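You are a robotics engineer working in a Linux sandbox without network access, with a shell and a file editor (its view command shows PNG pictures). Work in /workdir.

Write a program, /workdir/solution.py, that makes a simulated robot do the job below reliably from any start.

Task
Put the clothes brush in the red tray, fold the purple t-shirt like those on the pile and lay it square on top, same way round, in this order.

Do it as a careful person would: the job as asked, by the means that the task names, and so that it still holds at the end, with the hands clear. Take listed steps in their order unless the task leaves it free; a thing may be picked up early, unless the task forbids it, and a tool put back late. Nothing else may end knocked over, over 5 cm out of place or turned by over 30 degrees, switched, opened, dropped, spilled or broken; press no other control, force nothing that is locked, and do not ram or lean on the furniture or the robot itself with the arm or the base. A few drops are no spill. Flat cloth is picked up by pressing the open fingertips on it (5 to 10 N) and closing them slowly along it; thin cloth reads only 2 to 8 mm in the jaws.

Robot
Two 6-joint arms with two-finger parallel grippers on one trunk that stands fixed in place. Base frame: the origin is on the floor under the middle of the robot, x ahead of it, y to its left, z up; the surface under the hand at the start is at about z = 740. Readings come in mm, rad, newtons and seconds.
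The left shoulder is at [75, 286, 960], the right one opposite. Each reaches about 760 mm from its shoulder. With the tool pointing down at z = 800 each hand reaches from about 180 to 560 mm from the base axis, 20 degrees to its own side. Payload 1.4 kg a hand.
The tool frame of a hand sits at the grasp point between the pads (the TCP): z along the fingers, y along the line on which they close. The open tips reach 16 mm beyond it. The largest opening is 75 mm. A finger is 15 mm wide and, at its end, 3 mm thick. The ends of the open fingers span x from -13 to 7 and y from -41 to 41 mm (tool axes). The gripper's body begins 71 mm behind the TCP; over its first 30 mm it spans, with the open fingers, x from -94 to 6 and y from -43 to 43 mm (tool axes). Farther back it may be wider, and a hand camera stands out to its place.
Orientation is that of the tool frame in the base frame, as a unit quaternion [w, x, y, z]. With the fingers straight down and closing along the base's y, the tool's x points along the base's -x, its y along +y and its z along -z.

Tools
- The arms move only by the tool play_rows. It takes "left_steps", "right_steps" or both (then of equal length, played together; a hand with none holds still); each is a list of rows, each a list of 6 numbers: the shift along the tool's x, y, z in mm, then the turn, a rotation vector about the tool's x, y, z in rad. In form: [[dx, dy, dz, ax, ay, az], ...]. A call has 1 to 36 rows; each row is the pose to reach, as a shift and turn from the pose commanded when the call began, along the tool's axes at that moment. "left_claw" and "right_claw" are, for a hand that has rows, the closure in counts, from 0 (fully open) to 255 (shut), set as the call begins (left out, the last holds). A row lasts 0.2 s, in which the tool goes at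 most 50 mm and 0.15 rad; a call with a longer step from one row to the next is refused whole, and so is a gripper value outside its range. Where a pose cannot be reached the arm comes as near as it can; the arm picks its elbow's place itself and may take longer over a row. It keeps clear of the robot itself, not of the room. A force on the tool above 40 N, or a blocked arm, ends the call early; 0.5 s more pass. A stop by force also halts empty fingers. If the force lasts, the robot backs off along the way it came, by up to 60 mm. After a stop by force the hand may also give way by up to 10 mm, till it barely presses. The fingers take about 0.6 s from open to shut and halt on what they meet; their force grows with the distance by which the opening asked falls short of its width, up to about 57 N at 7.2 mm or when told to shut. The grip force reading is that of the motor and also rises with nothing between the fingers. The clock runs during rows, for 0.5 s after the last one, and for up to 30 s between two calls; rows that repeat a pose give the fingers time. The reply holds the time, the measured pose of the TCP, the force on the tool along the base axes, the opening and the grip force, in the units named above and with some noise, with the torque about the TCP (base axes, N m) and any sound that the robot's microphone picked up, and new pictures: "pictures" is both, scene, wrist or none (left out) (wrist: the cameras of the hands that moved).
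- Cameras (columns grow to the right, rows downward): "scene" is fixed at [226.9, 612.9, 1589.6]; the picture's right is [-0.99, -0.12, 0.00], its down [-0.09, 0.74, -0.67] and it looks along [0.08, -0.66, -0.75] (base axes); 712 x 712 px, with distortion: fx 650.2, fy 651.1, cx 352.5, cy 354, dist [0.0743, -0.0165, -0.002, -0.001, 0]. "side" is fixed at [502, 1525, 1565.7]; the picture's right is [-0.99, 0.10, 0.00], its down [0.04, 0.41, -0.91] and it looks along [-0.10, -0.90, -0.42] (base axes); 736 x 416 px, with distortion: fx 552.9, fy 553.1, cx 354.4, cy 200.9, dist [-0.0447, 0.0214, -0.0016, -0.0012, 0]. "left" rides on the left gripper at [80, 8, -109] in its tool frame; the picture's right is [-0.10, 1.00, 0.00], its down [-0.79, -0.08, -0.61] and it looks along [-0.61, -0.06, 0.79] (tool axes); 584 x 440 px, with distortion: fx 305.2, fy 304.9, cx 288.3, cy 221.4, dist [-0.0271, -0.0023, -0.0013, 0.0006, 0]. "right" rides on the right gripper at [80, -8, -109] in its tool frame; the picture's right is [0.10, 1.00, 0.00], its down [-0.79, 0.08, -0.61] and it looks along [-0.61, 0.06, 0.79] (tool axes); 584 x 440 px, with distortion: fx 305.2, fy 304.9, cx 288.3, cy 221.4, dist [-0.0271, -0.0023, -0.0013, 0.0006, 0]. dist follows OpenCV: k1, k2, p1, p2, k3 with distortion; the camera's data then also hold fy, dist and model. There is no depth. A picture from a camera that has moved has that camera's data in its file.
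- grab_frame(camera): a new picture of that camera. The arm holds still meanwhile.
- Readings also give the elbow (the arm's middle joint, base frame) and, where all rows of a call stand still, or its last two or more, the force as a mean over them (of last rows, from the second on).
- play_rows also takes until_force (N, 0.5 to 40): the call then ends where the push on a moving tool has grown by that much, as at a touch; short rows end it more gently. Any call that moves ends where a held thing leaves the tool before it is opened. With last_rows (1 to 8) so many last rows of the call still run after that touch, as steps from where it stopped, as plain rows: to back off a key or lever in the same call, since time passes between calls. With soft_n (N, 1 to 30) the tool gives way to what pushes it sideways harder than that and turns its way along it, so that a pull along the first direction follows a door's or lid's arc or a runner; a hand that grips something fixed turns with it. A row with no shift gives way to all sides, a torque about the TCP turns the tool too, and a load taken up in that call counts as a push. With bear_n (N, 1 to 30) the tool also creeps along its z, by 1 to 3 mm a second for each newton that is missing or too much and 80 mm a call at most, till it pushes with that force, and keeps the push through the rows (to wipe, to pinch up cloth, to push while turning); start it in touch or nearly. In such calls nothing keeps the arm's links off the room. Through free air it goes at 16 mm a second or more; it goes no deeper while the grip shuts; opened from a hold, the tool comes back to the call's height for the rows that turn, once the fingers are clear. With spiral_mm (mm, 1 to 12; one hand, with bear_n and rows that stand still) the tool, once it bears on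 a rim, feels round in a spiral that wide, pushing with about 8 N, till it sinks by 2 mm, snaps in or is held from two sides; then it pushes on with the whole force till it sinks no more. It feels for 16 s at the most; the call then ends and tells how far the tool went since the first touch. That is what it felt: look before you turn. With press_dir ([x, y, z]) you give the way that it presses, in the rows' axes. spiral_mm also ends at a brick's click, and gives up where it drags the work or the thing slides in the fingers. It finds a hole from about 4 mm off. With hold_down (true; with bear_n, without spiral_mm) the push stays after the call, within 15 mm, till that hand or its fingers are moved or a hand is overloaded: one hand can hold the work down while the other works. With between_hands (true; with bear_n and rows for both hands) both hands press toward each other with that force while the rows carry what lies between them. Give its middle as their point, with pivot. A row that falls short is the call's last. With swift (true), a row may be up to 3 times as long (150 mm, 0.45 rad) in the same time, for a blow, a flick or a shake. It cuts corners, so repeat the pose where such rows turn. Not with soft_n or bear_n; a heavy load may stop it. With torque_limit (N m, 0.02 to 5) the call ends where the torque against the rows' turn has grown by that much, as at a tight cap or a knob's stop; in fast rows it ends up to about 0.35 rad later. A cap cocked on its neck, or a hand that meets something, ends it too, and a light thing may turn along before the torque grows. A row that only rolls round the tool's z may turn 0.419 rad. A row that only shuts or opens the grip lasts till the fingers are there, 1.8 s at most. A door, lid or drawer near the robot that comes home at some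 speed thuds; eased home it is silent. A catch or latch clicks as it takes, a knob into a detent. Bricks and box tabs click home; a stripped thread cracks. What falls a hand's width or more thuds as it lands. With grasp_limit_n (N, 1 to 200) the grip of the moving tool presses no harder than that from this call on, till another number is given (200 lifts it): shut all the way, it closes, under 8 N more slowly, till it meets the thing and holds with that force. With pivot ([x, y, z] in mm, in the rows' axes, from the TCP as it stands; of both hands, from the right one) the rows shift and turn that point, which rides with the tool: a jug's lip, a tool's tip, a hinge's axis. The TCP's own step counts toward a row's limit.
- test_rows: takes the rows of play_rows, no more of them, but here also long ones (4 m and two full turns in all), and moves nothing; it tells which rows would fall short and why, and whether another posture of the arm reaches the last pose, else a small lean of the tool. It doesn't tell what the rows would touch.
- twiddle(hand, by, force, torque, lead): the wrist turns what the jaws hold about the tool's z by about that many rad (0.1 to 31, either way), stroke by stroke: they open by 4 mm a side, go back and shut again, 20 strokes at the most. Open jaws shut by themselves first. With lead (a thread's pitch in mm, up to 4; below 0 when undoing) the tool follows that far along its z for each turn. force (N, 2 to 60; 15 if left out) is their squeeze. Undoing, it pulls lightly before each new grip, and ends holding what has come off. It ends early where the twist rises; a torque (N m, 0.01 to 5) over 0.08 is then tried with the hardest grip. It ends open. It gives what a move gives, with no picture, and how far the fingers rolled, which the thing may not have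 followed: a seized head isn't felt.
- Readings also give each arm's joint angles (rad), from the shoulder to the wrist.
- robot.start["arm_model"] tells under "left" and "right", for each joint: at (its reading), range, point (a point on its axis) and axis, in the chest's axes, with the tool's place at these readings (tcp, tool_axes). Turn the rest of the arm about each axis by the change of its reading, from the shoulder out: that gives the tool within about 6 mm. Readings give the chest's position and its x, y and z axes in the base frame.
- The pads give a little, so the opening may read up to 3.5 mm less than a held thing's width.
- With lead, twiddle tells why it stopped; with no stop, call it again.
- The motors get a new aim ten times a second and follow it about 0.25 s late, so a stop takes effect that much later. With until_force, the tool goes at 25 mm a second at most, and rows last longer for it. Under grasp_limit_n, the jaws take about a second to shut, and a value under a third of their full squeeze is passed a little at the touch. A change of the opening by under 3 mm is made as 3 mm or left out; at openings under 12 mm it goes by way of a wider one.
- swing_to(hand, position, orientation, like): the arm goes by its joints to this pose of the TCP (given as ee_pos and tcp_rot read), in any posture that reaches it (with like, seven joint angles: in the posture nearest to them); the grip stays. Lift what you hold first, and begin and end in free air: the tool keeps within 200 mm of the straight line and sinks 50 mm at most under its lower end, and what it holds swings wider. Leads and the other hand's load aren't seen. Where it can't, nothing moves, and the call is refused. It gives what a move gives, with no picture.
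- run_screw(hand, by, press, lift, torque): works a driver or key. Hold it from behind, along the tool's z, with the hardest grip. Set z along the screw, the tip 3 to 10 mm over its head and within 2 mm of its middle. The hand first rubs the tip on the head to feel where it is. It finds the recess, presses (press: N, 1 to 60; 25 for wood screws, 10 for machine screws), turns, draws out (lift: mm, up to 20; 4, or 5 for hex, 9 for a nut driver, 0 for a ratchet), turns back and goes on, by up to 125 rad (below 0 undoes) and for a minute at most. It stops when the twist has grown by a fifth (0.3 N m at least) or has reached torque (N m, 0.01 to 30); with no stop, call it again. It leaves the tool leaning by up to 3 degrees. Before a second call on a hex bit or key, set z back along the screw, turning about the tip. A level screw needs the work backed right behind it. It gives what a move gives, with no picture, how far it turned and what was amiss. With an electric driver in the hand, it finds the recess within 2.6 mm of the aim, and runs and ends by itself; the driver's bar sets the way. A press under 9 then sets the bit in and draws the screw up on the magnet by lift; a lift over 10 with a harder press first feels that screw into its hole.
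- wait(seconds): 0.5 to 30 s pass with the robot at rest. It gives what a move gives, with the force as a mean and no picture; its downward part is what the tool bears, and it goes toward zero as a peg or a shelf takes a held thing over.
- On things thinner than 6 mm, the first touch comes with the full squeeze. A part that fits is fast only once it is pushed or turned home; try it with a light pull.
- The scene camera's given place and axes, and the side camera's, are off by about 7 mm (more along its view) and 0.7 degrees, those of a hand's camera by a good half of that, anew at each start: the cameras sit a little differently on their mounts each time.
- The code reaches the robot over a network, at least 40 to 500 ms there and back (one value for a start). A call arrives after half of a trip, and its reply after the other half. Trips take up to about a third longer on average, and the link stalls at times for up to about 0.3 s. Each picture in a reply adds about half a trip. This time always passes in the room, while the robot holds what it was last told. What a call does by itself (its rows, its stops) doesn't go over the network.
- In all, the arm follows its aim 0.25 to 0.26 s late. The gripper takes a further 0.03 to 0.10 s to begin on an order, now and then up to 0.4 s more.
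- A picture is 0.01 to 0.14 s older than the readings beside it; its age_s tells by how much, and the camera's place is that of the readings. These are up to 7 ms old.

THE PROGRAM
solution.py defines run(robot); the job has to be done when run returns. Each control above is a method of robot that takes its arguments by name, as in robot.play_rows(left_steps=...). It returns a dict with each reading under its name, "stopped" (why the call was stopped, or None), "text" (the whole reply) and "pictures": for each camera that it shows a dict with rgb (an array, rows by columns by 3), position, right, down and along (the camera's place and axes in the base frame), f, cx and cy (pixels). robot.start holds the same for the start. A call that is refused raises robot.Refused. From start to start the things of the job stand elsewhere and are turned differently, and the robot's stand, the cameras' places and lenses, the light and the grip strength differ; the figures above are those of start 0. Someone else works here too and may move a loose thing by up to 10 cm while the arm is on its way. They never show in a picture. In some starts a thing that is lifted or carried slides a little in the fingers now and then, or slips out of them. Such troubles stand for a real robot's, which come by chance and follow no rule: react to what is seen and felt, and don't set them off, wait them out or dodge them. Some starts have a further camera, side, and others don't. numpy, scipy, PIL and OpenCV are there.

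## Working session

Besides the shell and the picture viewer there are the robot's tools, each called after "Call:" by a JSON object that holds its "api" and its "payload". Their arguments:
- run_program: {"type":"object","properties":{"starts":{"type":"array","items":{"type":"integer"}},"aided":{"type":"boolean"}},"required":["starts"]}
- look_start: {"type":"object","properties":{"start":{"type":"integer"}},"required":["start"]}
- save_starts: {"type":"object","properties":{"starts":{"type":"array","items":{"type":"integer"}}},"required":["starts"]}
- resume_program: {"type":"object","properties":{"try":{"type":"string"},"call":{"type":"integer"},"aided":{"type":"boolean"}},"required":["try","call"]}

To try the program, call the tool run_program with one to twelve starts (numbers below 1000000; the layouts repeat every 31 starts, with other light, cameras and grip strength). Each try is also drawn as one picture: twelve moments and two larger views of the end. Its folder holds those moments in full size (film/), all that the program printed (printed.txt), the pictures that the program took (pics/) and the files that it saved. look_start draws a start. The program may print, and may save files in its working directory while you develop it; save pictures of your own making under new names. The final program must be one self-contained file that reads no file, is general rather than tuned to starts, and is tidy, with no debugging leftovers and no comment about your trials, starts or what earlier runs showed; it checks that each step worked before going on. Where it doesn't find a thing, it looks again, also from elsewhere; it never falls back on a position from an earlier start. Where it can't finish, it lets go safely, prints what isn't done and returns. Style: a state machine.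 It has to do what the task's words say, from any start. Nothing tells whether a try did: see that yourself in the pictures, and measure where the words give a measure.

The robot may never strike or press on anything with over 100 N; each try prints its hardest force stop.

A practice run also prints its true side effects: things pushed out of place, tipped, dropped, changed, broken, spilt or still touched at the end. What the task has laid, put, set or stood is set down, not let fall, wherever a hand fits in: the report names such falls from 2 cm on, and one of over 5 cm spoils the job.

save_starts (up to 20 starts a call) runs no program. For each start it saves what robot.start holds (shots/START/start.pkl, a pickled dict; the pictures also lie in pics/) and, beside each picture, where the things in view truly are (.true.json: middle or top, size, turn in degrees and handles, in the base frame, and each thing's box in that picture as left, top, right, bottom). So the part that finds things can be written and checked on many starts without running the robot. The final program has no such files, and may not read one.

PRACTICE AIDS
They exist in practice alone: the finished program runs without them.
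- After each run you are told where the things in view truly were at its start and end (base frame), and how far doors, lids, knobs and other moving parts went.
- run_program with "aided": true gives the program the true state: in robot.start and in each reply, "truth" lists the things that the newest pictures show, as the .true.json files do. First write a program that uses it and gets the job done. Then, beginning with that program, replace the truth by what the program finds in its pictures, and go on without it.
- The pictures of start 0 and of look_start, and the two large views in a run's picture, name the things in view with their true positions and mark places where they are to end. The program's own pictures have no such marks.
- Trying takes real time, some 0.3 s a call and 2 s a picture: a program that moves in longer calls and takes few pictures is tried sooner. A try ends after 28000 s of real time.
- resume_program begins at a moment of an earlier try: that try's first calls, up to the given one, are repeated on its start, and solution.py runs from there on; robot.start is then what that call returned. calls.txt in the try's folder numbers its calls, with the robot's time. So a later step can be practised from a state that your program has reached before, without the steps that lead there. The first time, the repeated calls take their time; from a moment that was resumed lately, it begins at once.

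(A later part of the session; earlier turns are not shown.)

```bash
cd /workdir; cat src/3_motion.py src/4_brush.py src/5_cloth.py
```

```text
# ---------------------------------------------------------------- motion

OPEN, SHUT = 0, 255
ROW_SHIFT, ROW_TURN, ROWS_PER_CALL = 49.0, 0.147, 36


def claw_for(opening):
    return int(np.clip(round((75 - opening) * 255 / 75), OPEN, SHUT))


def parking_pose(hand, eye):
    """A pose out to the hand's own side that hides the least of the table from the camera."""
    table = np.array([(x, y, TABLE) for x in range(190, 780, 50) for y in range(-600, 500, 50)])
    poses = [(np.r_[at(np.r_[ARM_BASE[hand], SIDE[hand] * heading], radius), 920], facing(SIDE[hand] * heading, 10))
             for heading, radius in ((85, 270), (100, 270), (115, 400), (130, 420))]
    return min(poses, key=lambda pose: np.sum(sight_clearance(eye, table, hand, pose) < 0))


def drawn_back(hand, pose):
    """A pose above the given one and nearer to the arm's base, to come in from."""
    return moved(pose, turn("z", azimuth(hand, pose[0])) @ (-35, 0, 105))


def pressed(hand, pose, depth):
    """The aim that presses the fingertips straight down at a pose, though the soft arm gives way outward."""
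    give = 0.33 * turn("z", azimuth(hand, pose[0]))[:2, 0] + 0.38 * pose[1][:2, 2]
    return moved(pose, -depth * np.r_[give, 1])


def between(start, end, share):
    rotation = Rotation.from_matrix(start[1].T @ end[1]).as_rotvec() * share
    return start[0] + (end[0] - start[0]) * share, start[1] @ Rotation.from_rotvec(rotation).as_matrix()


def around(hand, start, end, share):
    """Like between, but on an arc round the arm's base."""
    base = np.r_[ARM_BASE[hand], 0]
    angles = [azimuth(hand, pose[0]) for pose in (start, end)]
    ends = [(turn("z", -a) @ (p - base), turn("z", -a) @ r) for a, (p, r) in zip(angles, (start, end))]
    position, rotation = between(*ends, share)
    swing = turn("z", angles[0] + (angles[1] - angles[0]) * share)
    return base + swing @ position, swing @ rotation


def strides(start, end, step):
    angle = np.arccos(np.clip((np.trace(start[1].T @ end[1]) - 1) / 2, -1, 1))
    return max(np.linalg.norm(end[0] - start[0]) / step, angle / ROW_TURN)


class Arms:
    """Takes the hands through poses. A way maps each moving hand to a list of poses.

    A hand's goal is where it should truly be; its aim is what the motors were last told.
    """

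    def __init__(self, robot):
        self.robot = robot
        self.reply = robot.start
        self.offset = {hand: np.zeros(3) for hand in HANDS}
        self.wrist_error = {hand: np.zeros(3) for hand in HANDS}
        self.aim = {hand: self.reading(hand) for hand in HANDS}
        self.goal = dict(self.aim)
        self.lag = {hand: np.zeros(3) for hand in HANDS}
        self.claw = {hand: OPEN for hand in HANDS}
        self.astray = set()
        eye = np.asarray(robot.start["pictures"]["scene"]["position"])
        self.parking = {hand: parking_pose(hand, eye) for hand in HANDS}

    def reading(self, hand):
        w, x, y, z = self.reply[hand + "_tcp_rot"]
        return np.array(self.reply[hand + "_ee_pos"]), Rotation.from_quat([x, y, z, w]).as_matrix()

    def error(self, hand, pose):
        return tip_error(hand, pose, self.wrist_error[hand]) + self.offset[hand]

    def pose(self, hand):
        """The reading, moved to where the fingers truly are."""
        reading = self.reading(hand)
        return moved(reading, self.error(hand, reading))

    def as_read(self, hand, pose):
        return moved(pose, -self.error(hand, pose))

    def levelled(self, hand, pose, depth):
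        """The pose turned about the finger ends so that both bear alike, pressed down by a depth."""
        error = wrist_axes(hand, pose) @ (self.wrist_error[hand] - (np.radians(0.05 * depth), 0, 0))
        axis = np.cross(pose[1][:, 1], UP)
        rotation = Rotation.from_rotvec(-axis * (axis @ error)).as_matrix() @ pose[1]
        return tip_of(pose) - rotation @ TIP, rotation

    def opening(self, hand):
        return self.reply[hand + "_gripper_width"]

    def miss(self, hand):
        return tip_of(self.goal[hand]) - tip_of(self.pose(hand))

    def steps(self, way):
        """Rows for play_rows: shifts and turns from the commanded pose, in its axes."""
        rows = {}
        for hand, poses in way.items():
            origin, axes = self.aim[hand]
            rows[hand + "_steps"] = [np.r_[axes.T @ (p - origin), Rotation.from_matrix(axes.T @ r).as_rotvec()]
                                     .tolist() for p, r in poses]
        return rows

    def play(self, way, claw=None, **options):
        if claw is not None:
            options.update({hand + "_claw": claw for hand in way})
            self.claw.update({hand: claw for hand in way})
        self.reply = self.robot.play_rows(**self.steps(way), **options)
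        short = re.search(r"out of reach[^(]*\(row (\d+):.*short by ([\d.]+) mm", self.reply["text"])
        for hand, poses in way.items():
            self.aim[hand] = poses[int(short[1]) - 1 if short else -1]
            if self.reply["stopped"] or short and float(short[2]) > 15:
                self.aim[hand] = self.reading(hand)
        if self.reply["stopped"] or short:
            self.astray.update(way)
        if self.reply["stopped"]:
            raise Trouble(f"the move was stopped: {self.reply['stopped']}")
        return not short

    def move(self, way, step=ROW_SHIFT, hold=0, claw=None, arc=False, **options):
        """Go through the way's poses, all hands in step; False if a pose was out of reach."""
        rows = {hand: [self.aim[hand]] for hand in way}
        for poses in zip(*way.values()):
            legs = {hand: (rows[hand][-1], self.as_read(hand, moved(pose, self.lag[hand])))
                    for hand, pose in zip(way, poses)}
            count = max(1, int(np.ceil(max(strides(*leg, step) for leg in legs.values()))))
            while True:
                shares = np.arange(1, count + 1) / count
                new = {hand: [around(hand, *leg, s) if arc else between(*leg, s) for s in shares]
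                       for hand, leg in legs.items()}
                excess = max(strides(a, b, step) for hand in way
                             for a, b in zip([rows[hand][-1]] + new[hand], new[hand]))
                if excess <= 1.001:
                    break
                count += 1
            for hand in way:
                rows[hand] += new[hand]
        rows = {hand: poses[1:] + poses[-1:] * hold for hand, poses in rows.items()}
        self.goal.update({hand: poses[-1] for hand, poses in way.items()})
        total = len(next(iter(rows.values())))
        return all(self.play({hand: poses[first:first + ROWS_PER_CALL] for hand, poses in rows.items()},
                             claw, **options) for first in range(0, total, ROWS_PER_CALL))

    def travel(self, way, **options):
        """A long move through free air."""
        for hand in way:
            self.lag[hand] = np.zeros(3)
        return self.move(way, arc=True, **options)

    def shift(self, hands, shift, **options):
        return self.move({hand: [moved(self.goal[hand], shift)] for hand in hands}, **options)

    def allow_for_lag(self, hands, share=(1, 1, 1)):
        """The soft joints rest off their aim: from now on, aim beyond by as much."""
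        for hand in hands:
            self.lag[hand] = np.clip(self.lag[hand] + self.miss(hand) * share, -25, 25)

    def settle(self, hand, direction, tolerance):
        """Make up what the hand lacks of its goal along a direction."""
        lack = self.miss(hand) @ direction
        if abs(lack) > tolerance:
            self.lag[hand] = self.lag[hand] + lack * direction
            self.shift([hand], 0)

    def feel_down(self, hand, pose):
        """Lower the fingertips until they rest; gives how far below the pose that is."""
        for depth in (2, 14, 26):
            self.move({hand: [pressed(hand, pose, depth)]}, step=12)
            if self.miss(hand)[2] < -8.5:
                break
        return pose[0][2] - self.pose(hand)[0][2]

    def grip(self, hands, claw, **options):
        self.play({hand: [self.aim[hand]] for hand in hands}, claw, **options)

    def park(self, hands=HANDS):
        """Take the hands out of the camera's way; there, a lost command is set anew."""
        way = {hand: [self.parking[hand]] for hand in hands if apart(self.pose(hand)[0], self.parking[hand][0]) > 45}
        if way:
            self.travel(way)
        for hand in sorted(self.astray.intersection(hands)):
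            position, rotation = self.parking[hand]
            x, y, z, w = Rotation.from_matrix(rotation).as_quat()
            self.reply = self.robot.swing_to(hand=hand, position=position.tolist(), orientation=[w, x, y, z])
            self.aim[hand] = self.goal[hand] = self.parking[hand]
            self.astray.discard(hand)


# ---------------------------------------------------------------- plans for the brush

GRASP_HEIGHT = BRUSH_TOP - 7


def lies_in(tray, brush):
    return bool(np.all(abs(local(tray, [at(brush, -45), at(brush, 45)])) < (82, 38)))


def upright_grasp(brush):
    """The left hand's pose straight over the brush's middle, if it reaches there."""
    pose = np.r_[brush[:2], GRASP_HEIGHT + 2], facing(nearest_axis(brush[2], azimuth("left", brush)))
    return pose if leeway("left", pose, (0, 55)) > 3 else None


def leaning_grasp(brush, pile):
    """The right hand's plainest grasp as (pose, lean), or None.

    To reach farther it leans along the brush, takes it nearer to its end, comes a little
    askew so that the jaws turn it, and rolls.
    """
    outward = azimuth("right", brush)
    axis = np.r_[brush[:2], nearest_axis(brush[2], outward)]
    sense = np.sign(axis[2] - outward)
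    options = itertools.product(range(0, 49, 4), (0, 15, 28, 36, 45), (0, 8, 16, 24), (0, 5, 10))
    for lean, offset, skew, roll in sorted(options, key=lambda o: np.dot(o, (0.15, 0.2, 0.4, 1))):
        if offset + 0.42 * skew > 46:
            continue
        pose = (np.r_[at(axis, -offset), GRASP_HEIGHT + 0.4 * roll],
                facing(axis[2] - sense * skew, lean, -sense * roll))
        if leeway("right", pose, (0, 55)) > 3 and hand_clear(pose, pile):
            return pose, lean
    return None


def relay_pose(shirt, lean):
    """Where the right hand sets the brush on the flat shirt, in the left hand's reach."""
    poses = [(np.array([x, y, GRASP_HEIGHT + 2]), facing(heading, lean))
             for x in (360, 390) for y in (20, 50) for heading in (10, 25)
             if abs(local(shirt, (x, y))[1]) < 150]
    if not poses:
        raise Trouble("there is no place to pass the brush on")
    return max(poses, key=lambda pose: leeway("right", pose, (0, 60)))


def hook_stroke(brush, pile):
    """The right hand's two poses that pull the brush's nearer end round from behind, or None."""
    outward = azimuth("right", brush)
    axis = np.r_[brush[:2], nearest_axis(brush[2], outward + 15)]
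    sense = np.sign(axis[2] - outward)
    inward = -turn("z", outward + 0.5 * nearest_axis(axis[2] + 90 - outward, 0))[:, 0]
    for margin, length, offset, height, lean, twist in itertools.product(
            (3, 0), (66, 50, 34), (32, 44), (14, 20), range(30, 75, 3), (60, -60, 80, -80, 100, -100)):
        start = tips_at(at(axis, -offset, -sense * 36), TABLE + height, facing(outward, lean) @ turn("z", twist))
        if (all(hand_clear(moved(start, share * length * inward), pile) for share in (1, 0.5, 0))
                and leeway("right", start, (0, 45)) > margin):
            return start, moved(start, length * inward)
    return None


# ---------------------------------------------------------------- plans for the shirt and the pile

HEM_PINCH, SHOULDER_PINCH = (26.0, 88.0), (442.0, 88.0)
NEAREST_HEM = 184.0
STRIP_MIDDLE = 20.0
FLAP_DRAG = 20.0
SLEEVE_TRACK = ((75, 95), (200, 188), (100, 72), (30, 11), (0, 2))
HEM_TRACK = ((60, 62), (190, 125), (100, 66), (30, 11), (0, 2))
MIDDLE_FOLD, MIDDLE_INSET, MIDDLE_DEPTH, MIDDLE_SPREAD = 246.0, 30.0, 28.0, 10.0
HANGING = 215.0
LAY_INSET, LAY_DRAG, LAY_PITCH, LAY_RISE = 22.0, 10.0, 20.0, 15.0
LAY_LEAN = {"left": 36.0, "right": 20.0}
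TURNING_RADIUS = 280.0


def far_pose(hand, point, height, least_lean=0):
    """The hand at the shirt's shoulder, leaning outward no more than its reach needs."""
    for lean in range(least_lean, 80, 2):
        pose = tips_at(point, height, facing(azimuth(hand, point), lean))
        if leeway(hand, pose) > 5:
            return pose
    raise Trouble("the shirt's shoulder is out of reach")


def near_pose(hand, point, height):
    """The hand at the hem, leaning away from the robot and, when high, from the other arm."""
    roll = -SIDE[hand] * np.clip(0.3 * (height - CLOTH), 0, 20)
    return tips_at(point, height, turn("x", roll) @ facing(SIDE[hand] * 17, -14))


def side_fold(shirt, side, middle):
    """The poses to pinch one side's crease, and the ways to lift it and to lay it down.

    Lifted by its crease, the side hangs down; moving outward again lays it under the body.
    The shirt ends with its middle line at y = middle.
    """
    tracks = []
    for (u, v), marks in ((SHOULDER_PINCH, SLEEVE_TRACK), (HEM_PINCH, HEM_TRACK)):
        x, y = at(shirt, u, side * v)
        x, end = max(x, NEAREST_HEM + 24), middle + side * (v - 8)
        tracks.append(np.array([(x, y, 0), (x, y - side * 5, 25)]
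                               + [(x, end - side * inward, height) for inward, height in marks]))
    shoulder, hem = tracks
    gaps = (shoulder - hem) ** 2
    hem[:, 0] = shoulder[:, 0] - np.sqrt(gaps[0].sum() - gaps[:, 1:].sum(1))
    far, near = HANDS[::side]
    poses = {far: [far_pose(far, point, CLOTH + point[2], 36 if point[2] else 0) for point in shoulder],
             near: [near_pose(near, point, CLOTH + point[2]) for point in hem]}
    return ({hand: poses[hand][0] for hand in poses}, {hand: poses[hand][:4] for hand in poses},
            {hand: poses[hand][4:] for hand in poses})


def across(spot, u, half_span, height, pitch=0.0):
    """Both hands side by side on a line across a spot, closing along it."""
    return {hand: tips_at(at(spot, u, SIDE[hand] * half_span), height,
                          turn("z", spot[2]) @ turn("y", -pitch) @ facing(-SIDE[hand] * 90, LAY_LEAN[hand]))
            for hand in HANDS}


def through(*stations):
    """A way through stations that each give a pose for every hand."""
    return {hand: [station[hand] for station in stations] for hand in stations[0]}


def lay_stations(pile, half_span):
    """From hanging over the pile's far edge to lying with the fold on its near edge."""
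    end = -PILE_LENGTH / 2 + LAY_INSET
    top = end + HANGING + LAY_DRAG
    return [across(pile, u, half_span, PILE_TOP + height, pitch) for u, height, pitch in (
        (top, HANGING + LAY_RISE, 45), (top - 35, HANGING - 10, 42), (end + 50, 65, 25), (end, 20, LAY_PITCH))]


def slip_of(start, end):
    """The angle between the pile's sideways direction and the way that it has to go."""
    return nearest_axis(bearing(end - start) - (start[2] + end[2]) / 2 - 90, 0)


def course(start, end):
    """Spots from start to end for a pile that is steered like a cart: it slides only sideways."""
    swing = end[2] - start[2]
    room = max(0, np.degrees(apart(start, end) / TURNING_RADIUS) - abs(swing)) / 6
    bend = np.clip(slip_of(start, end), -room, room)
    shares = np.linspace(0, 1, 11)
    turns = swing * shares + 6 * bend * shares * (1 - shares)
    steps = [turn("z", angle - swing / 2 - bend)[:2, :2] @ (end - start)[:2] / 10
             for angle in (turns[:-1] + turns[1:]) / 2]
    return start + np.c_[np.cumsum([np.zeros(2)] + steps, axis=0), turns]


def steerable(start, end):
    return abs(slip_of(start, end)) < 22 and abs(end[2] - start[2]) < np.degrees(apart(start, end) / TURNING_RADIUS)


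def laying_leeway(pile):
    stations = lay_stations(pile, STRIP_WIDTH / 2 - MIDDLE_INSET)
    return min(leeway(hand, pose) for station in (stations[0], stations[-1]) for hand, pose in station.items())


def laying_spot(pile, strip):
    """The spot right of the strip, of those the pile can be slid to, that both hands reach best."""
    def merit(spot):
        return (min(laying_leeway(spot), 14) - 0.12 * abs(spot[2] - pile[2]) - 0.01 * slip_of(pile, spot) ** 2
                - 0.5 * max(0, 358 - spot[0]))

    beside = min(at(strip, u, -(STRIP_WIDTH + PILE_WIDTH) / 2 - 28)[1] for u in (50, 320))
    spots = [np.array([x, beside - 2 * abs(heading), heading])
             for x in range(330, 450, 8) for heading in range(-18, 25, 3)]
    return max([pile] + [spot for spot in spots if steerable(pile, spot)], key=merit)


def push_stroke(start, end, leans):
    """The right hand's poses that slide the pile with the flat of its open fingers, lean by lean."""
    side = -np.sign(local(start, end)[1])
    for lean in leans:
        def pose(spot, gap):
            point = at(spot, 0, side * (PILE_WIDTH / 2 + 7 + gap + 31 * np.tan(np.radians(max(lean, 0)))))
            return tips_at(point, TABLE, facing(spot[2] + side * 90, lean))

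        stroke = [pose(start, 30)] + [pose(spot, 0) for spot in course(start, end)] + [pose(end, 30)]
        if min(leeway("right", pose, (0, 70)) for pose in stroke[::3]) > 3:
            return stroke
    raise Trouble("the pile's flank is out of reach")
```

```bash
cd /workdir; cat src/6_job.py; cat dev/hook.py dev/exp039.py dev/lib.py
```

```text
# ---------------------------------------------------------------- the job

HUES = {"brush": WOOD, "tray": RED, "shirt": PURPLE, "pile": PURPLE}
BRUSH_IN_TRAY, SHIRT_ON_PILE = "brush in the tray", "shirt folded and laid square on the pile"
PILE_IN_PLACE = "pile back in its place"
MOST_TROUBLES, MOST_VISITS = 4, 12
THINNEST = 1.5
PUSH_HEIGHT = 7.0


class Job:
    """Each state is a method that returns the next state.

    After a trouble the hands let go and the job goes on from the state in self.resume.
    """

    def __init__(self, robot):
        self.robot = robot
        self.arms = Arms(robot)
        self.correction = np.zeros(6)
        self.view = None
        self.shape = {"brush": BRUSH, "tray": TRAY, "shirt": SHIRT, "pile": PILE}
        self.spot = {}
        self.home = self.destination = None
        self.folded_side, self.strip_width = 0, STRIP_WIDTH
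        self.resume = self.calibrate
        self.done = {BRUSH_IN_TRAY: False, SHIRT_ON_PILE: False, PILE_IN_PLACE: True}

    # ------------------------------------------------------------ looking

    def picture(self, camera):
        return self.robot.grab_frame(camera=camera)["pictures"][camera]

    def glance(self):
        return View(self.picture("scene"), self.correction)

    def hand_view(self, hand):
        arms = self.arms
        return hand_camera(self.picture(hand), hand, arms.reading(hand), arms.wrist_error[hand], arms.offset[hand])

    def other_views(self):
        """Views from each hand's camera held over its half of the table, then from the side camera."""
        for hand in HANDS[::-1]:
            for heading in (-15, 15):
                base = np.r_[ARM_BASE[hand], heading]
                self.arms.travel({hand: [(np.r_[at(base, 300), 1040], facing(heading, 15))]}, hold=2)
                yield self.hand_view(hand)
            self.arms.park()
        if "side" in self.robot.start["pictures"]:
            yield View(self.picture("side"), np.zeros(6))

    def locate(self, view, name, need):
        spot = view.find(self.shape[name], HUES[name], need, self.spot.get(name))
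        if spot is not None:
            self.spot[name] = spot
        return spot is not None

    def look(self, *names, need=0.5):
        self.arms.park()
        self.view = self.glance()
        for name in names:
            if not self.locate(self.view, name, need):
                if not any(self.locate(view, name, 0.6) for view in self.other_views()):
                    raise Trouble(f"the {name} is not to be seen")
                self.arms.park()

    def has_moved(self, view, name):
        return view.shows_shift(self.view, self.shape[name], HUES[name], self.spot[name])

    def check_unmoved(self, *names):
        view = self.glance()
        for name in names:
            if self.has_moved(view, name):
                raise Trouble(f"the {name} has been moved")

    def gauge_wrist(self, hand):
        """Find how far the wrist lies from its readings, by how the hand's camera sees the flat shirt."""
        arms = self.arms
        for height in (140, 165):
            arms.travel({**{other: [arms.parking[other]] for other in HANDS},
                         hand: [hem_viewpoint(hand, self.spot["shirt"], height)]}, hold=1, claw=SHUT)
            error = measure_wrist(self.picture(hand), hand, arms.reading(hand), self.spot["shirt"])
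            arms.shift([hand], turn("z", azimuth(hand, arms.goal[hand][0])) @ (-90, 0, -45))
            if error is not None:
                arms.wrist_error[hand] = error
                return
            self.look("shirt", need=0.35)

    def touch(self, hand, point):
        """Rest the shut fingertips on the shirt; gives what the camera and the arm make of their place."""
        arms = self.arms
        pose = showing_pose(hand, point, self.view.eye)
        arms.travel({hand: [moved(pose, 75 * UP), moved(pose, 35 * UP)]})
        depth = arms.feel_down(hand, pose)
        view, reached = self.glance(), arms.pose(hand)
        arms.move({hand: [moved(pose, -depth * UP), moved(pose, 80 * UP)]}, step=30)
        return hand, view.picture, view.find_fingertips(moved(reached, depth * UP)), tip_of(reached)

    def calibrate(self):
        """Bring the cameras and the arms' readings into agreement."""
        self.look("shirt", need=0.35)
        touches = []
        for hand in HANDS:
            self.gauge_wrist(hand)
            tries = (self.touch(hand, at(self.spot["shirt"], u, SIDE[hand] * v))
                     for u, v in ((140, 90), (340, 110), (240, 20), (150, -30)))
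            touches += itertools.islice((touch for touch in tries if touch[2] is not None), 2)
        if len(touches) < 2:
            raise Trouble("the camera does not show the fingertips")
        self.correction, offsets = reconcile(touches)
        for hand in HANDS:
            self.arms.offset[hand][:2] += offsets[hand]
        return self.find_brush

    # ------------------------------------------------------------ the brush

    def centred_on_brush(self, hand, pose):
        """The grasp, moved across the brush to where the hand's own camera sees it."""
        brush = self.spot["brush"]
        seen = self.hand_view(hand).find(BRUSH, WOOD, 0.5, brush)
        if seen is None:
            return pose
        if apart(seen, brush) > 45:
            raise Trouble("the brush has been moved")
        seen[2] = nearest_axis(seen[2], brush[2])
        aside = local(brush, pose[0])[1] - local(seen, pose[0])[1]
        return moved(pose, turn("z", seen[2]) @ (0, aside, 0))

    def take_brush(self, hand, pose):
        """Grasp the brush; gives the height of the grasp."""
        arms = self.arms
        arms.travel({hand: [drawn_back(hand, pose), moved(pose, 50 * UP)]}, claw=OPEN)
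        arms.allow_for_lag([hand], (1, 1, 0.5))
        self.check_unmoved("brush")
        pose = self.centred_on_brush(hand, pose)
        arms.move({hand: [moved(pose, 40 * UP), pose]}, step=14)
        if arms.miss(hand)[2] < -11:
            raise Trouble("a finger came down on the brush")
        arms.settle(hand, pose[1][:, 1], 4)
        arms.grip([hand], SHUT, grasp_limit_n=200)
        self.check_brush_held(hand)
        return arms.pose(hand)[0][2]

    def check_brush_held(self, hand):
        if not 30 < self.arms.opening(hand) < 52:
            raise Trouble("the brush is not in the hand")

    def set_brush_down(self, hand, pose):
        arms = self.arms
        self.check_brush_held(hand)
        arms.allow_for_lag([hand], (1, 1, 0))
        arms.lag[hand][2] = 0
        arms.move({hand: [moved(pose, -4 * UP)]}, step=12)
        arms.grip([hand], claw_for(62))
        arms.shift([hand], 130 * UP, step=30)

    def find_brush(self):
        self.resume = self.find_brush
        self.look("brush", "tray", "pile", "shirt")
        brush = self.spot["brush"]
        self.done[BRUSH_IN_TRAY] = lies_in(self.spot["tray"], brush)
        if self.done[BRUSH_IN_TRAY]:
            return self.find_flat_shirt
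        if upright_grasp(brush):
            return self.brush_to_tray
        return self.pass_brush if leaning_grasp(brush, self.spot["pile"]) else self.turn_brush

    def turn_brush(self):
        """Pull a brush that lies crosswise and too far out round toward the robot."""
        arms = self.arms
        stroke = hook_stroke(self.spot["brush"], self.spot["pile"])
        if stroke is None:
            raise Trouble("the brush is out of reach")
        start, end = stroke
        arms.travel({"right": [drawn_back("right", start), moved(start, 45 * UP)]}, claw=SHUT)
        arms.allow_for_lag(["right"], (1, 1, 0.5))
        self.check_unmoved("brush")
        arms.move({"right": [start]}, step=15)
        arms.move({"right": [end]}, step=10)
        arms.move({"right": [moved(between(end, start, 0.15), 40 * UP), drawn_back("right", end)]}, step=25)
        return self.find_brush

    def pass_brush(self):
        """The right hand brings the brush to where the left one reaches it."""
        arms, pile = self.arms, self.spot["pile"]
        pose, lean = leaning_grasp(self.spot["brush"], pile)
        end = relay_pose(self.spot["shirt"], lean)
        height = self.take_brush("right", pose)
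        path = [around("right", pose, end, share) for share in np.linspace(0, 1, 12)]
        low = all(hand_clear(moved(p, 35 * UP), pile) and not over_pile(pile, p[0], 75) for p in path)
        lift = (35 if low else 62) * UP
        arms.shift(["right"], lift, step=15)
        arms.allow_for_lag(["right"], (0, 0, 1))
        arms.move({"right": [moved(end, lift)]}, step=30, arc=True)
        self.set_brush_down("right", (np.r_[end[0][:2], height + CLOTH - TABLE], end[1]))
        return self.find_brush

    def brush_to_tray(self):
        arms = self.arms
        height = self.take_brush("left", upright_grasp(self.spot["brush"]))
        arms.shift(["left"], 42 * UP, step=15)
        for _ in range(3):
            tray = self.spot["tray"]
            end = np.r_[tray[:2], height + TRAY_FLOOR - CLOTH], facing(nearest_axis(tray[2], azimuth("left", tray)))
            arms.allow_for_lag(["left"], (0, 0, 1))
            arms.move({"left": [moved(end, 40 * UP)]}, step=30, arc=True)
            if not self.has_moved(self.glance(), "tray"):
                self.set_brush_down("left", end)
                return self.find_brush
            arms.shift(["left"], 90 * UP)
            self.look("tray")
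            arms.travel({"left": [moved(end, 130 * UP)]})
        raise Trouble("the tray does not stay in one place")

    # ------------------------------------------------------------ the shirt

    def pinch(self, poses, approach, opening, depth, watched=("shirt",)):
        """Press the open fingertips on the cloth and close them along it, harder if it is missed."""
        arms, hands = self.arms, list(poses)
        poses = {hand: arms.levelled(hand, pose, depth) for hand, pose in poses.items()}
        arms.travel({hand: [approach[hand], moved(pose, 55 * UP), moved(pose, 30 * UP), moved(pose, 18 * UP)]
                     for hand, pose in poses.items()}, claw=claw_for(opening))
        self.check_unmoved(*watched)
        for extra in (0, 7, 14):
            arms.move({hand: [poses[hand], pressed(hand, poses[hand], depth + extra)] for hand in hands}, step=12)
            arms.grip(hands, SHUT, grasp_limit_n=40)
            hands = [hand for hand in hands if arms.opening(hand) < THINNEST]
            if not hands:
                return
            arms.grip(hands, claw_for(20))
            arms.move({hand: [poses[hand], moved(poses[hand], 22 * UP)] for hand in hands}, step=12)
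            arms.grip(hands, claw_for(opening))
        raise Trouble("the cloth was not pinched up")

    def check_cloth_held(self):
        if min(self.arms.opening(hand) for hand in HANDS) < THINNEST:
            raise Trouble("the shirt has slipped from a hand")

    def find_flat_shirt(self):
        self.resume = self.find_flat_shirt
        self.look("shirt")
        if self.folded_side:
            self.spot["shirt"] = self.view.measure_open_side(self.spot["shirt"], -self.folded_side)
            return self.fold_side
        return self.draw_shirt if self.spot["shirt"][0] > NEAREST_HEM + 22 else self.fold_side

    def draw_shirt(self):
        """Pull a shirt whose shoulders lie too far out toward the robot by its hem."""
        arms, shirt = self.arms, self.spot["shirt"]
        points = {hand: at(shirt, HEM_PINCH[0], SIDE[hand] * 130) for hand in HANDS}
        poses = {hand: near_pose(hand, points[hand], CLOTH) for hand in HANDS}
        self.pinch(poses, {hand: moved(poses[hand], (40, 0, 130)) for hand in HANDS}, 46, 18)
        pull = np.array([NEAREST_HEM + 4 - shirt[0], 0, 0])
        arms.move({hand: [moved(poses[hand], 10 * UP), moved(poses[hand], pull + 5 * UP)] for hand in HANDS}, step=15)
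        self.check_cloth_held()
        arms.grip(HANDS, claw_for(46))
        arms.shift(HANDS, (30, 0, 130), step=30)
        return self.find_flat_shirt

    def fold_side(self):
        """Fold one side under, shifting the shirt so that the strip ends between the arms."""
        arms, shirt = self.arms, self.spot["shirt"]
        lies = at(shirt, NECK / 2)[1]
        side = -self.folded_side or (1 if lies < STRIP_MIDDLE + 15 else -1)
        wanted = STRIP_MIDDLE + (0 if self.folded_side else side * (FLAP_DRAG + 8))
        middle = side * max(side * wanted, side * lies + FLAP_DRAG + 8)
        pinch, lift, lay = side_fold(shirt, side, middle)
        far, near = HANDS[::side]
        aside = {far: (np.array([480.0, side * 320, 900]), facing(0, 25)),
                 near: (np.array([290.0, -side * 120, 890]), facing(0))}
        self.pinch(pinch, aside, 46, 18)
        arms.move(lift, step=35, hold=1)
        self.check_cloth_held()
        arms.move(lay, step=25)
        self.check_cloth_held()
        arms.grip(HANDS, claw_for(46))
        arms.travel({hand: [moved(arms.goal[hand], (10, -side * 20, 60) if hand == near else 65 * UP), aside[hand]]
                     for hand in HANDS})
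        self.spot["shirt"] = np.array([shirt[0], wanted, 0])
        self.shape["shirt"] = STRIP if self.folded_side else ONE_SIDE_FOLDED[side]
        self.folded_side = side
        return self.find_strip if self.shape["shirt"] is STRIP else self.find_flat_shirt

    def find_strip(self):
        self.resume = self.find_strip
        self.look("shirt", "pile")
        self.spot["shirt"], self.strip_width = self.view.measure_strip(self.spot["shirt"])
        pile = self.spot["pile"]
        if laying_leeway(pile) > (8 if self.home is None else 2):
            return self.fold_onto_pile
        self.destination = laying_spot(pile, self.spot["shirt"])
        if apart(pile, self.destination) > 20:
            return self.fetch_pile
        if laying_leeway(pile) < -4:
            raise Trouble("the pile cannot be brought in reach of both hands")
        return self.fold_onto_pile

    def push_pile(self, end, leans):
        arms = self.arms
        stroke = [arms.levelled("right", pose, 0) for pose in push_stroke(self.spot["pile"], end, leans)]
        arms.travel({"right": [drawn_back("right", moved(stroke[0], 30 * UP)), moved(stroke[0], 70 * UP)]}, claw=OPEN)
        arms.allow_for_lag(["right"], (1, 1, 0))
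        self.check_unmoved("pile")
        height = -arms.feel_down("right", stroke[0])
        if height > 20:
            raise Trouble("the fingers came down on the pile")
        behind, *stroke, clear = [moved(pose, (height + PUSH_HEIGHT) * UP) for pose in stroke]
        arms.move({"right": [moved(behind, 12 * UP), behind]})
        if self.home is None:
            self.home = self.spot["pile"]
        self.done[PILE_IN_PLACE] = False
        arms.move({"right": stroke}, step=18)
        arms.settle("right", turn("z", end[2])[:, 1], 5)
        arms.move({"right": [clear, moved(clear, 65 * UP), drawn_back("right", moved(clear, 45 * UP))]}, step=40)
        self.spot["pile"] = end

    def fetch_pile(self):
        """Only the right hand reaches the pile's place: slide the pile to where both do."""
        self.push_pile(self.destination, (0, 8, 16, 22))
        return self.find_strip

    def fold_onto_pile(self):
        """Lift the strip by its middle, so that it hangs double, and lay it on the pile collar up."""
        arms, pile, strip = self.arms, self.spot["pile"], self.spot["shirt"]
        middle = np.r_[at(strip, MIDDLE_FOLD), strip[2]]
        poses = across(middle, 0, self.strip_width / 2 - MIDDLE_INSET, CLOTH + 4)
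        self.pinch(poses, across(middle, 10, 150, CLOTH + 140), 75, MIDDLE_DEPTH, ("shirt", "pile"))
        half_span = self.strip_width / 2 - MIDDLE_INSET + MIDDLE_SPREAD
        over, touching, low, laid = lay_stations(pile, half_span)
        hanging = HANGING + LAY_RISE
        arms.move(through(poses, across(middle, 0, half_span, CLOTH + 30),
                          across(middle, 10, half_span, CLOTH + 0.6 * hanging, 22),
                          across(middle, 25, half_span, PILE_TOP + hanging + 10, 42)), step=35)
        self.check_cloth_held()
        arms.allow_for_lag(HANDS, (0, 0, 1))
        arms.move(through(over), step=30, hold=1)
        arms.allow_for_lag(HANDS, (0.7, 0.7, 0.8))
        arms.shift(HANDS, 0, hold=2)
        self.check_cloth_held()
        for hand in HANDS:
            arms.lag[hand] *= 0.3
        arms.move(through(touching, low), step=22)
        arms.allow_for_lag(HANDS)
        arms.move(through(laid), step=20)
        self.check_cloth_held()
        self.shape["pile"], self.resume = STACK, self.check_stack
        arms.grip(HANDS, claw_for(31))
        axes = turn("z", pile[2])
        arms.move({hand: [moved(laid[hand], axes @ (-8, 0, 32)), moved(laid[hand], axes @ (15, SIDE[hand] * 10, 95))]
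                   for hand in HANDS}, step=25)
        return self.square_shirt

    def square_shirt(self):
        """Nudge the shirt's flanks flush with the pile's, and pat its creases flat."""
        arms, pile = self.arms, self.spot["pile"]
        above, beside, flush = (across(pile, 55, half_span, PILE_TOP + height)
                                for half_span, height in ((150, 75), (150, 5), (94, 5)))
        arms.move(through(above, beside), step=30, claw=claw_for(50))
        arms.allow_for_lag(HANDS)
        arms.move(through(flush), step=10, hold=1)
        arms.move(through(beside, above), step=25)
        for u in (32, -68):
            above, resting = (across(pile, u, 74, PILE_TOP + height) for height in (62, 4))
            arms.move(through(above), step=30)
            arms.move(through(resting, resting, above), step=15)
        arms.move(through(across(pile, -60, 95, PILE_TOP + 100)))
        arms.travel({"left": [(np.array([300.0, 100, 930]), facing(-50, 15))],
                     "right": [(np.array([320.0, -380, 930]), facing(20, 10))]})
        return self.check_stack

    def check_stack(self):
        """See that no cloth sticks out from the pile, and that the pile stands where it stood."""
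        self.resume = self.check_stack
        self.look("pile")
        pile = self.spot["pile"]
        self.done[SHIRT_ON_PILE] = self.shape["pile"] is STACK and self.view.overhang(STACK, pile) < 25
        if self.home is None:
            return self.check_tray
        self.done[PILE_IN_PLACE] = apart(pile, self.home) < 40 and abs(pile[2] - self.home[2]) < 20
        return self.return_pile if abs(local(pile, self.home)[1]) > 25 else self.check_tray

    def return_pile(self):
        pile = self.spot["pile"]
        ahead, aside = local(pile, self.home)
        straight = np.r_[at(pile, np.clip(ahead, -0.3 * abs(aside), 0.3 * abs(aside)), aside), pile[2]]
        self.push_pile(self.home if abs(slip_of(pile, self.home)) < 35 else straight, (-15, -8, 0, 8, 16))
        return self.check_stack

    def check_tray(self):
        """See that the brush still lies in the tray."""
        self.resume = self.check_tray
        self.look("brush", "tray")
        self.done[BRUSH_IN_TRAY] = lies_in(self.spot["tray"], self.spot["brush"])
        return None

    # ------------------------------------------------------------ running

    def set_down(self):
        """Lower whatever the hands hold until it rests."""
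        arms, way = self.arms, {}
        for hand in HANDS:
            if arms.claw[hand] == SHUT and arms.opening(hand) > THINNEST:
                pose = arms.pose(hand)
                on_pile = "pile" in self.spot and over_pile(self.spot["pile"], pose[0], 10)
                way[hand] = [moved(pose, min(0, (PILE_TOP if on_pile else TABLE) + 14 - tip_of(pose)[2]) * UP)]
        if way:
            arms.move(way, step=20)

    def open_hands(self):
        for hand in HANDS:
            if self.arms.claw[hand] == SHUT:
                self.arms.grip([hand], claw_for(self.arms.opening(hand) + 22))

    def rise(self):
        low = {hand: self.arms.pose(hand) for hand in HANDS if self.arms.pose(hand)[0][2] < 880}
        if low:
            self.arms.move({hand: [moved(pose, 35 * UP), drawn_back(hand, moved(pose, 25 * UP))]
                            for hand, pose in low.items()}, step=30)

    def let_go(self):
        """Set down what is held, open the hands and take them clear."""
        for step in (self.set_down, self.open_hands, self.rise, self.arms.park):
            try:
                step()
            except (Trouble, self.robot.Refused) as trouble:
                print(f"while letting go: {trouble}")

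    def run(self):
        state, visits, troubles = self.calibrate, Counter(), Counter()
        while state is not None:
            try:
                visits[state] += 1
                if visits[state] > MOST_VISITS:
                    raise Trouble("this step has been tried too often")
                state = state()
            except (Trouble, self.robot.Refused) as trouble:
                print(f"{state.__name__}: {trouble}")
                self.let_go()
                troubles[self.resume] += 1
                if troubles[self.resume] <= MOST_TROUBLES:
                    state = self.resume
                elif self.home is not None and self.resume not in (self.check_stack, self.check_tray):
                    state = self.check_stack
                else:
                    state = None
        undone = [step for step, done in self.done.items() if not done]
        print("Not done: " + "; ".join(undone) if undone else "Done.")


def run(robot):
    Job(robot).run()
# development hooks: logging and truth
import sys,os,time,pickle,json,traceback
sys.path.insert(0,'/workdir/dev')
from layouts import layout
np.set_printoptions(precision=1,suppress=True,linewidth=200)
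_f=open('log.txt','w',buffering=1)
def log(*a): print(*a,file=_f)
def startno(): return int(os.getcwd().split('start')[-1].split('_')[0])
def truths(i):
    o=layout(i);s=o['shirt']['neck']
    return dict(shirt=np.array([s[0]-484,s[1],0]),**{k:np.array([*o[k]['centre'][:2],o[k]['yaw']+90]) for k in ('pile','tray','brush')})
_play=Arms.play;_n=[0]
def _logged(self,way,claw=None,**k):
    t=time.time();fr=sys._getframe(1);who=[]
    while fr and len(who)<6:
        if fr.f_code.co_name not in('<genexpr>','run','_logged'):who.append(fr.f_code.co_name)
        fr=fr.f_back
    try: return _play(self,way,claw,**k)
    finally:
        r=self.reply;_n[0]+=1
        log(f'[{_n[0]}] {"<".join(who[:4])} rows={len(next(iter(way.values())))} t={r["t"]} real={time.time()-t:.0f} stop={r["stopped"]}')
        for h in way:
            p,R=self.pose(h)
            log('   ',h,'tip',tip_of((p,R)),'off',-self.miss(h),'lag',self.lag[h],'rot',np.degrees(Rotation.from_matrix(R@self.aim[h][1].T).as_rotvec()),'F',r[h+'_contact_force'],'w',self.opening(h),r[h+'_grasp_force'])
        for l in r['text'].split('\n'):
            if not l.startswith(('t:','left_','right_','chest')) and l.strip() and 'joints allow' not in l and 'stops so far' not in l: log('    >',l)
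Arms.play=_logged
THINGS={'brush':(BRUSH,WOOD),'tray':(TRAY,RED),'shirt':(SHIRT,PURPLE),'pile':(PILE,PURPLE)}
NAMES=dict(brush=BRUSH,tray=TRAY,pile=PILE,shirt=SHIRT,strip=STRIP,stack=STACK,onceL=ONE_SIDE_FOLDED[1],onceR=ONE_SIDE_FOLDED[-1])
_find=View.find
def _lfind(self,shape,hue,need,hint=None):
    self.share=0;s=_find(self,shape,hue,need,hint);log('find',[k for k,v in NAMES.items() if v is shape],s,round(self.share,2));return s
View.find=_lfind
_match=View.match
def _lmatch(self,*a):
    r=_match(self,*a);self.share=max(getattr(self,'share',0),r[1]);return r
View.match=_lmatch
def truefit(pic,T,names=('shirt','tray','brush')):
    v=View(pic,np.zeros(6));px={}
    for k in names:
        sh,hue=THINGS[k];h=sh[:,2].mean();sp=_find(v,sh,hue,.3)
        if sp is None or apart(sp,T[k])>45:continue
        o=np.concatenate(v.outlines(hue,h));o=o[gaps_to(v.silhouette(sh,sp,h),o)<7]
        px[k]=v.pixels(np.c_[o,np.full(len(o),h)])
    sc=np.r_[7,7,7,[np.radians(.5)]*3]
    def f(c):
        w=View(pic,c*sc)
        return np.concatenate([c*4]+[gaps_to(w.silhouette(THINGS[k][0],T[k],THINGS[k][0][:,2].mean()),w.onto(p,THINGS[k][0][:,2].mean())) for k,p in px.items()])
    return least_squares(f,np.zeros(6),loss='soft_l1',f_scale=3).x*sc

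def _wrap(cls,name,after=None):
    f=getattr(cls,name)
    def g(self,*a,**k):
        if cls is Job and not a:log('STATE',name,self.arms.reply['t'],'cpu %.1f'%time.process_time())
        try:r=f(self,*a,**k)
        except Trouble as e:
            if cls is Job and not a:log('TROUBLE',name,e)
            raise
        if after:after(self,a,r)
        return r
    g.__name__=name;setattr(cls,name,g)
def _truth(self,a=None,r=None):
    for t in getattr(self,'last_truth',[]):
        if 'shirt' in t['name'] and 'neck' in t:log('   truth shirt',{k:t[k] for k in ('own_corners','corners','neck','top_z')})
        elif 'centre' in t:log('   truth',t['name'],t['centre'],t['yaw']+90,t.get('tilt'))
def _glance(self):
    r=self.robot.grab_frame(camera='scene');self.last_truth=r.get('truth',[]);return View(r['pictures']['scene'],self.correction)
Job.glance=_glance
for _s in [k for k,v in vars(Job).items() if callable(v) and v.__code__.co_argcount==1 and k not in('__init__','glance','other_views','run','look','check_unmoved','set_down','open_hands','rise') and not k.startswith('check_cloth')]:_wrap(Job,_s)
_look=Job.look
def _llook(self,*n,**k):
    try:_look(self,*n,**k)
    finally:_truth(self)
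Job.look=_llook
_cal=Job.calibrate
def calibrate(s):
    r=_cal(s);log('calib',s.correction[:3],np.degrees(s.correction[3:]),s.arms.offset,{h:np.degrees(e) for h,e in s.arms.wrist_error.items()});return r
Job.calibrate=calibrate
_wrap(Job,'centred_on_brush',lambda s,a,r:log('centred',a[0],r[0]-a[1][0]))
_wrap(View,'overhang',lambda s,a,r:log('overhang',r))
_wrap(Job,'touch',lambda s,a,r:log('touch',a,r[2],r[3]))
_wrap(Job,'has_moved',lambda s,a,r:log('has_moved',a[1:],r))
_wrap(View,'measure_strip',lambda s,a,r:log('measure',r))
def closeups(job,spot):
    A=job.arms
    for back,z,lean in ((95,1040,8),(70,1030,8),(50,1020,8),(30,1000,5)):
        P=(np.r_[at(spot,-back),z],facing(spot[2],lean))
        if leeway('right',P)>3:break
    A.travel({'right':[P]},hold=1,claw=OPEN)
    r=job.robot.grab_frame(camera='right');job.last_truth=r.get('truth',[]);_truth(job)
    pic=r['pictures']['right'];pose=A.reading('right');rot=wrist_axes('right',pose)@A.wrist_error['right']
    c=np.r_[A.error('right',pose)+np.cross(rot,pic['position']-tip_of(pose)),rot]
    pickle.dump(dict(pic=pic,c=c,spot=spot,truth=job.last_truth),open('top%d.pkl'%len(glob.glob('top*.pkl')),'wb'))
    if 'side' in job.robot.start['pictures']:job.robot.grab_frame(camera='side')
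    A.park()
import glob
def run(robot):
    n=startno();V=STARTS.index(n) if n in STARTS else 0
    v=VARIANTS[V%len(VARIANTS)]
    globals().update(v);log('variant',v,truths(n));j=Job(robot)
    sq=j.square_shirt;cc=j.check_cloth_held
    def square_shirt():
        r=sq();j.arms.park();closeups(j,j.spot['pile']);return r
    j.square_shirt=square_shirt
    j.run();print('t',j.arms.reply['t'])
VARIANTS=[{}]
STARTS=[]
"""helpers for offline checks on the pictures of a run"""
import sys,re,glob,ast,os;sys.path.insert(0,'/workdir/dev')
from ortho import *
exec(''.join(open(f).read() for f in sorted(glob.glob('/workdir/src/[0-9]_*.py'))))
np.set_printoptions(precision=1,suppress=True,linewidth=200)
def dirs(*runs):return [d for r in runs for d in sorted(glob.glob(f'/workdir/runs/{r}_start*'))]
def correction(L):
    m=re.search(r'calib \[(.*?)\] \[(.*?)\]',L);return np.r_[np.array(m[1].split(),float),np.radians(np.array(m[2].split(),float))]
def frames(d):
    T=[float(l.split()[1]) for l in open(d+'/calls.txt') if 'grab_frame' in l]
    return list(zip(T,[f for f in sorted(glob.glob(d+'/pics/*.png')) if '/000_' not in f]))
def looks(d,state):
    """for each visit of a state: the view of its first scene picture, the truth then, and the log from there"""
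    L=open(d+'/log.txt').read();F=frames(d);out=[]
    for m in re.finditer(r'STATE %s ([\d.]+)'%state,L):
        f=[f for t,f in F if t>=float(m[1]) and f.endswith('scene.png')]
        T=re.search(r'truth shirt (\{.*\})',L[m.end():])
        if f:out.append((View(loadpic(f[0]),correction(L)),ast.literal_eval(T[1]) if T else None,L[m.end():],f[0]))
    return out
def flat(view,x0,x1,y0,y1,s,z=742):
    X,Y=np.meshgrid(np.arange(x1,x0,-1/s),np.arange(y1,y0,-1/s),indexing='ij')
    im=view.sample(view.picture['rgb'],np.stack([X,Y,np.full_like(X,z)],-1))[...,::-1].astype(np.float32)
    im=(np.clip(im/np.percentile(im,90)*.85,0,1)**.75*255).astype(np.uint8).copy()
    return im,lambda p:np.round((np.array([y1,x1])-np.asarray(p)[...,1::-1])*s).astype(np.int32)
def sheet(ims,cols,out='/workdir/view/a.png'):
    while len(ims)%cols:ims.append(ims[0]*0)
    cv2.imwrite(out,np.vstack([np.hstack(ims[i:i+cols]) for i in range(0,len(ims),cols)]))
def label(im,t):cv2.putText(im,t,(3,14),0,.5,(0,0,255),1)
```

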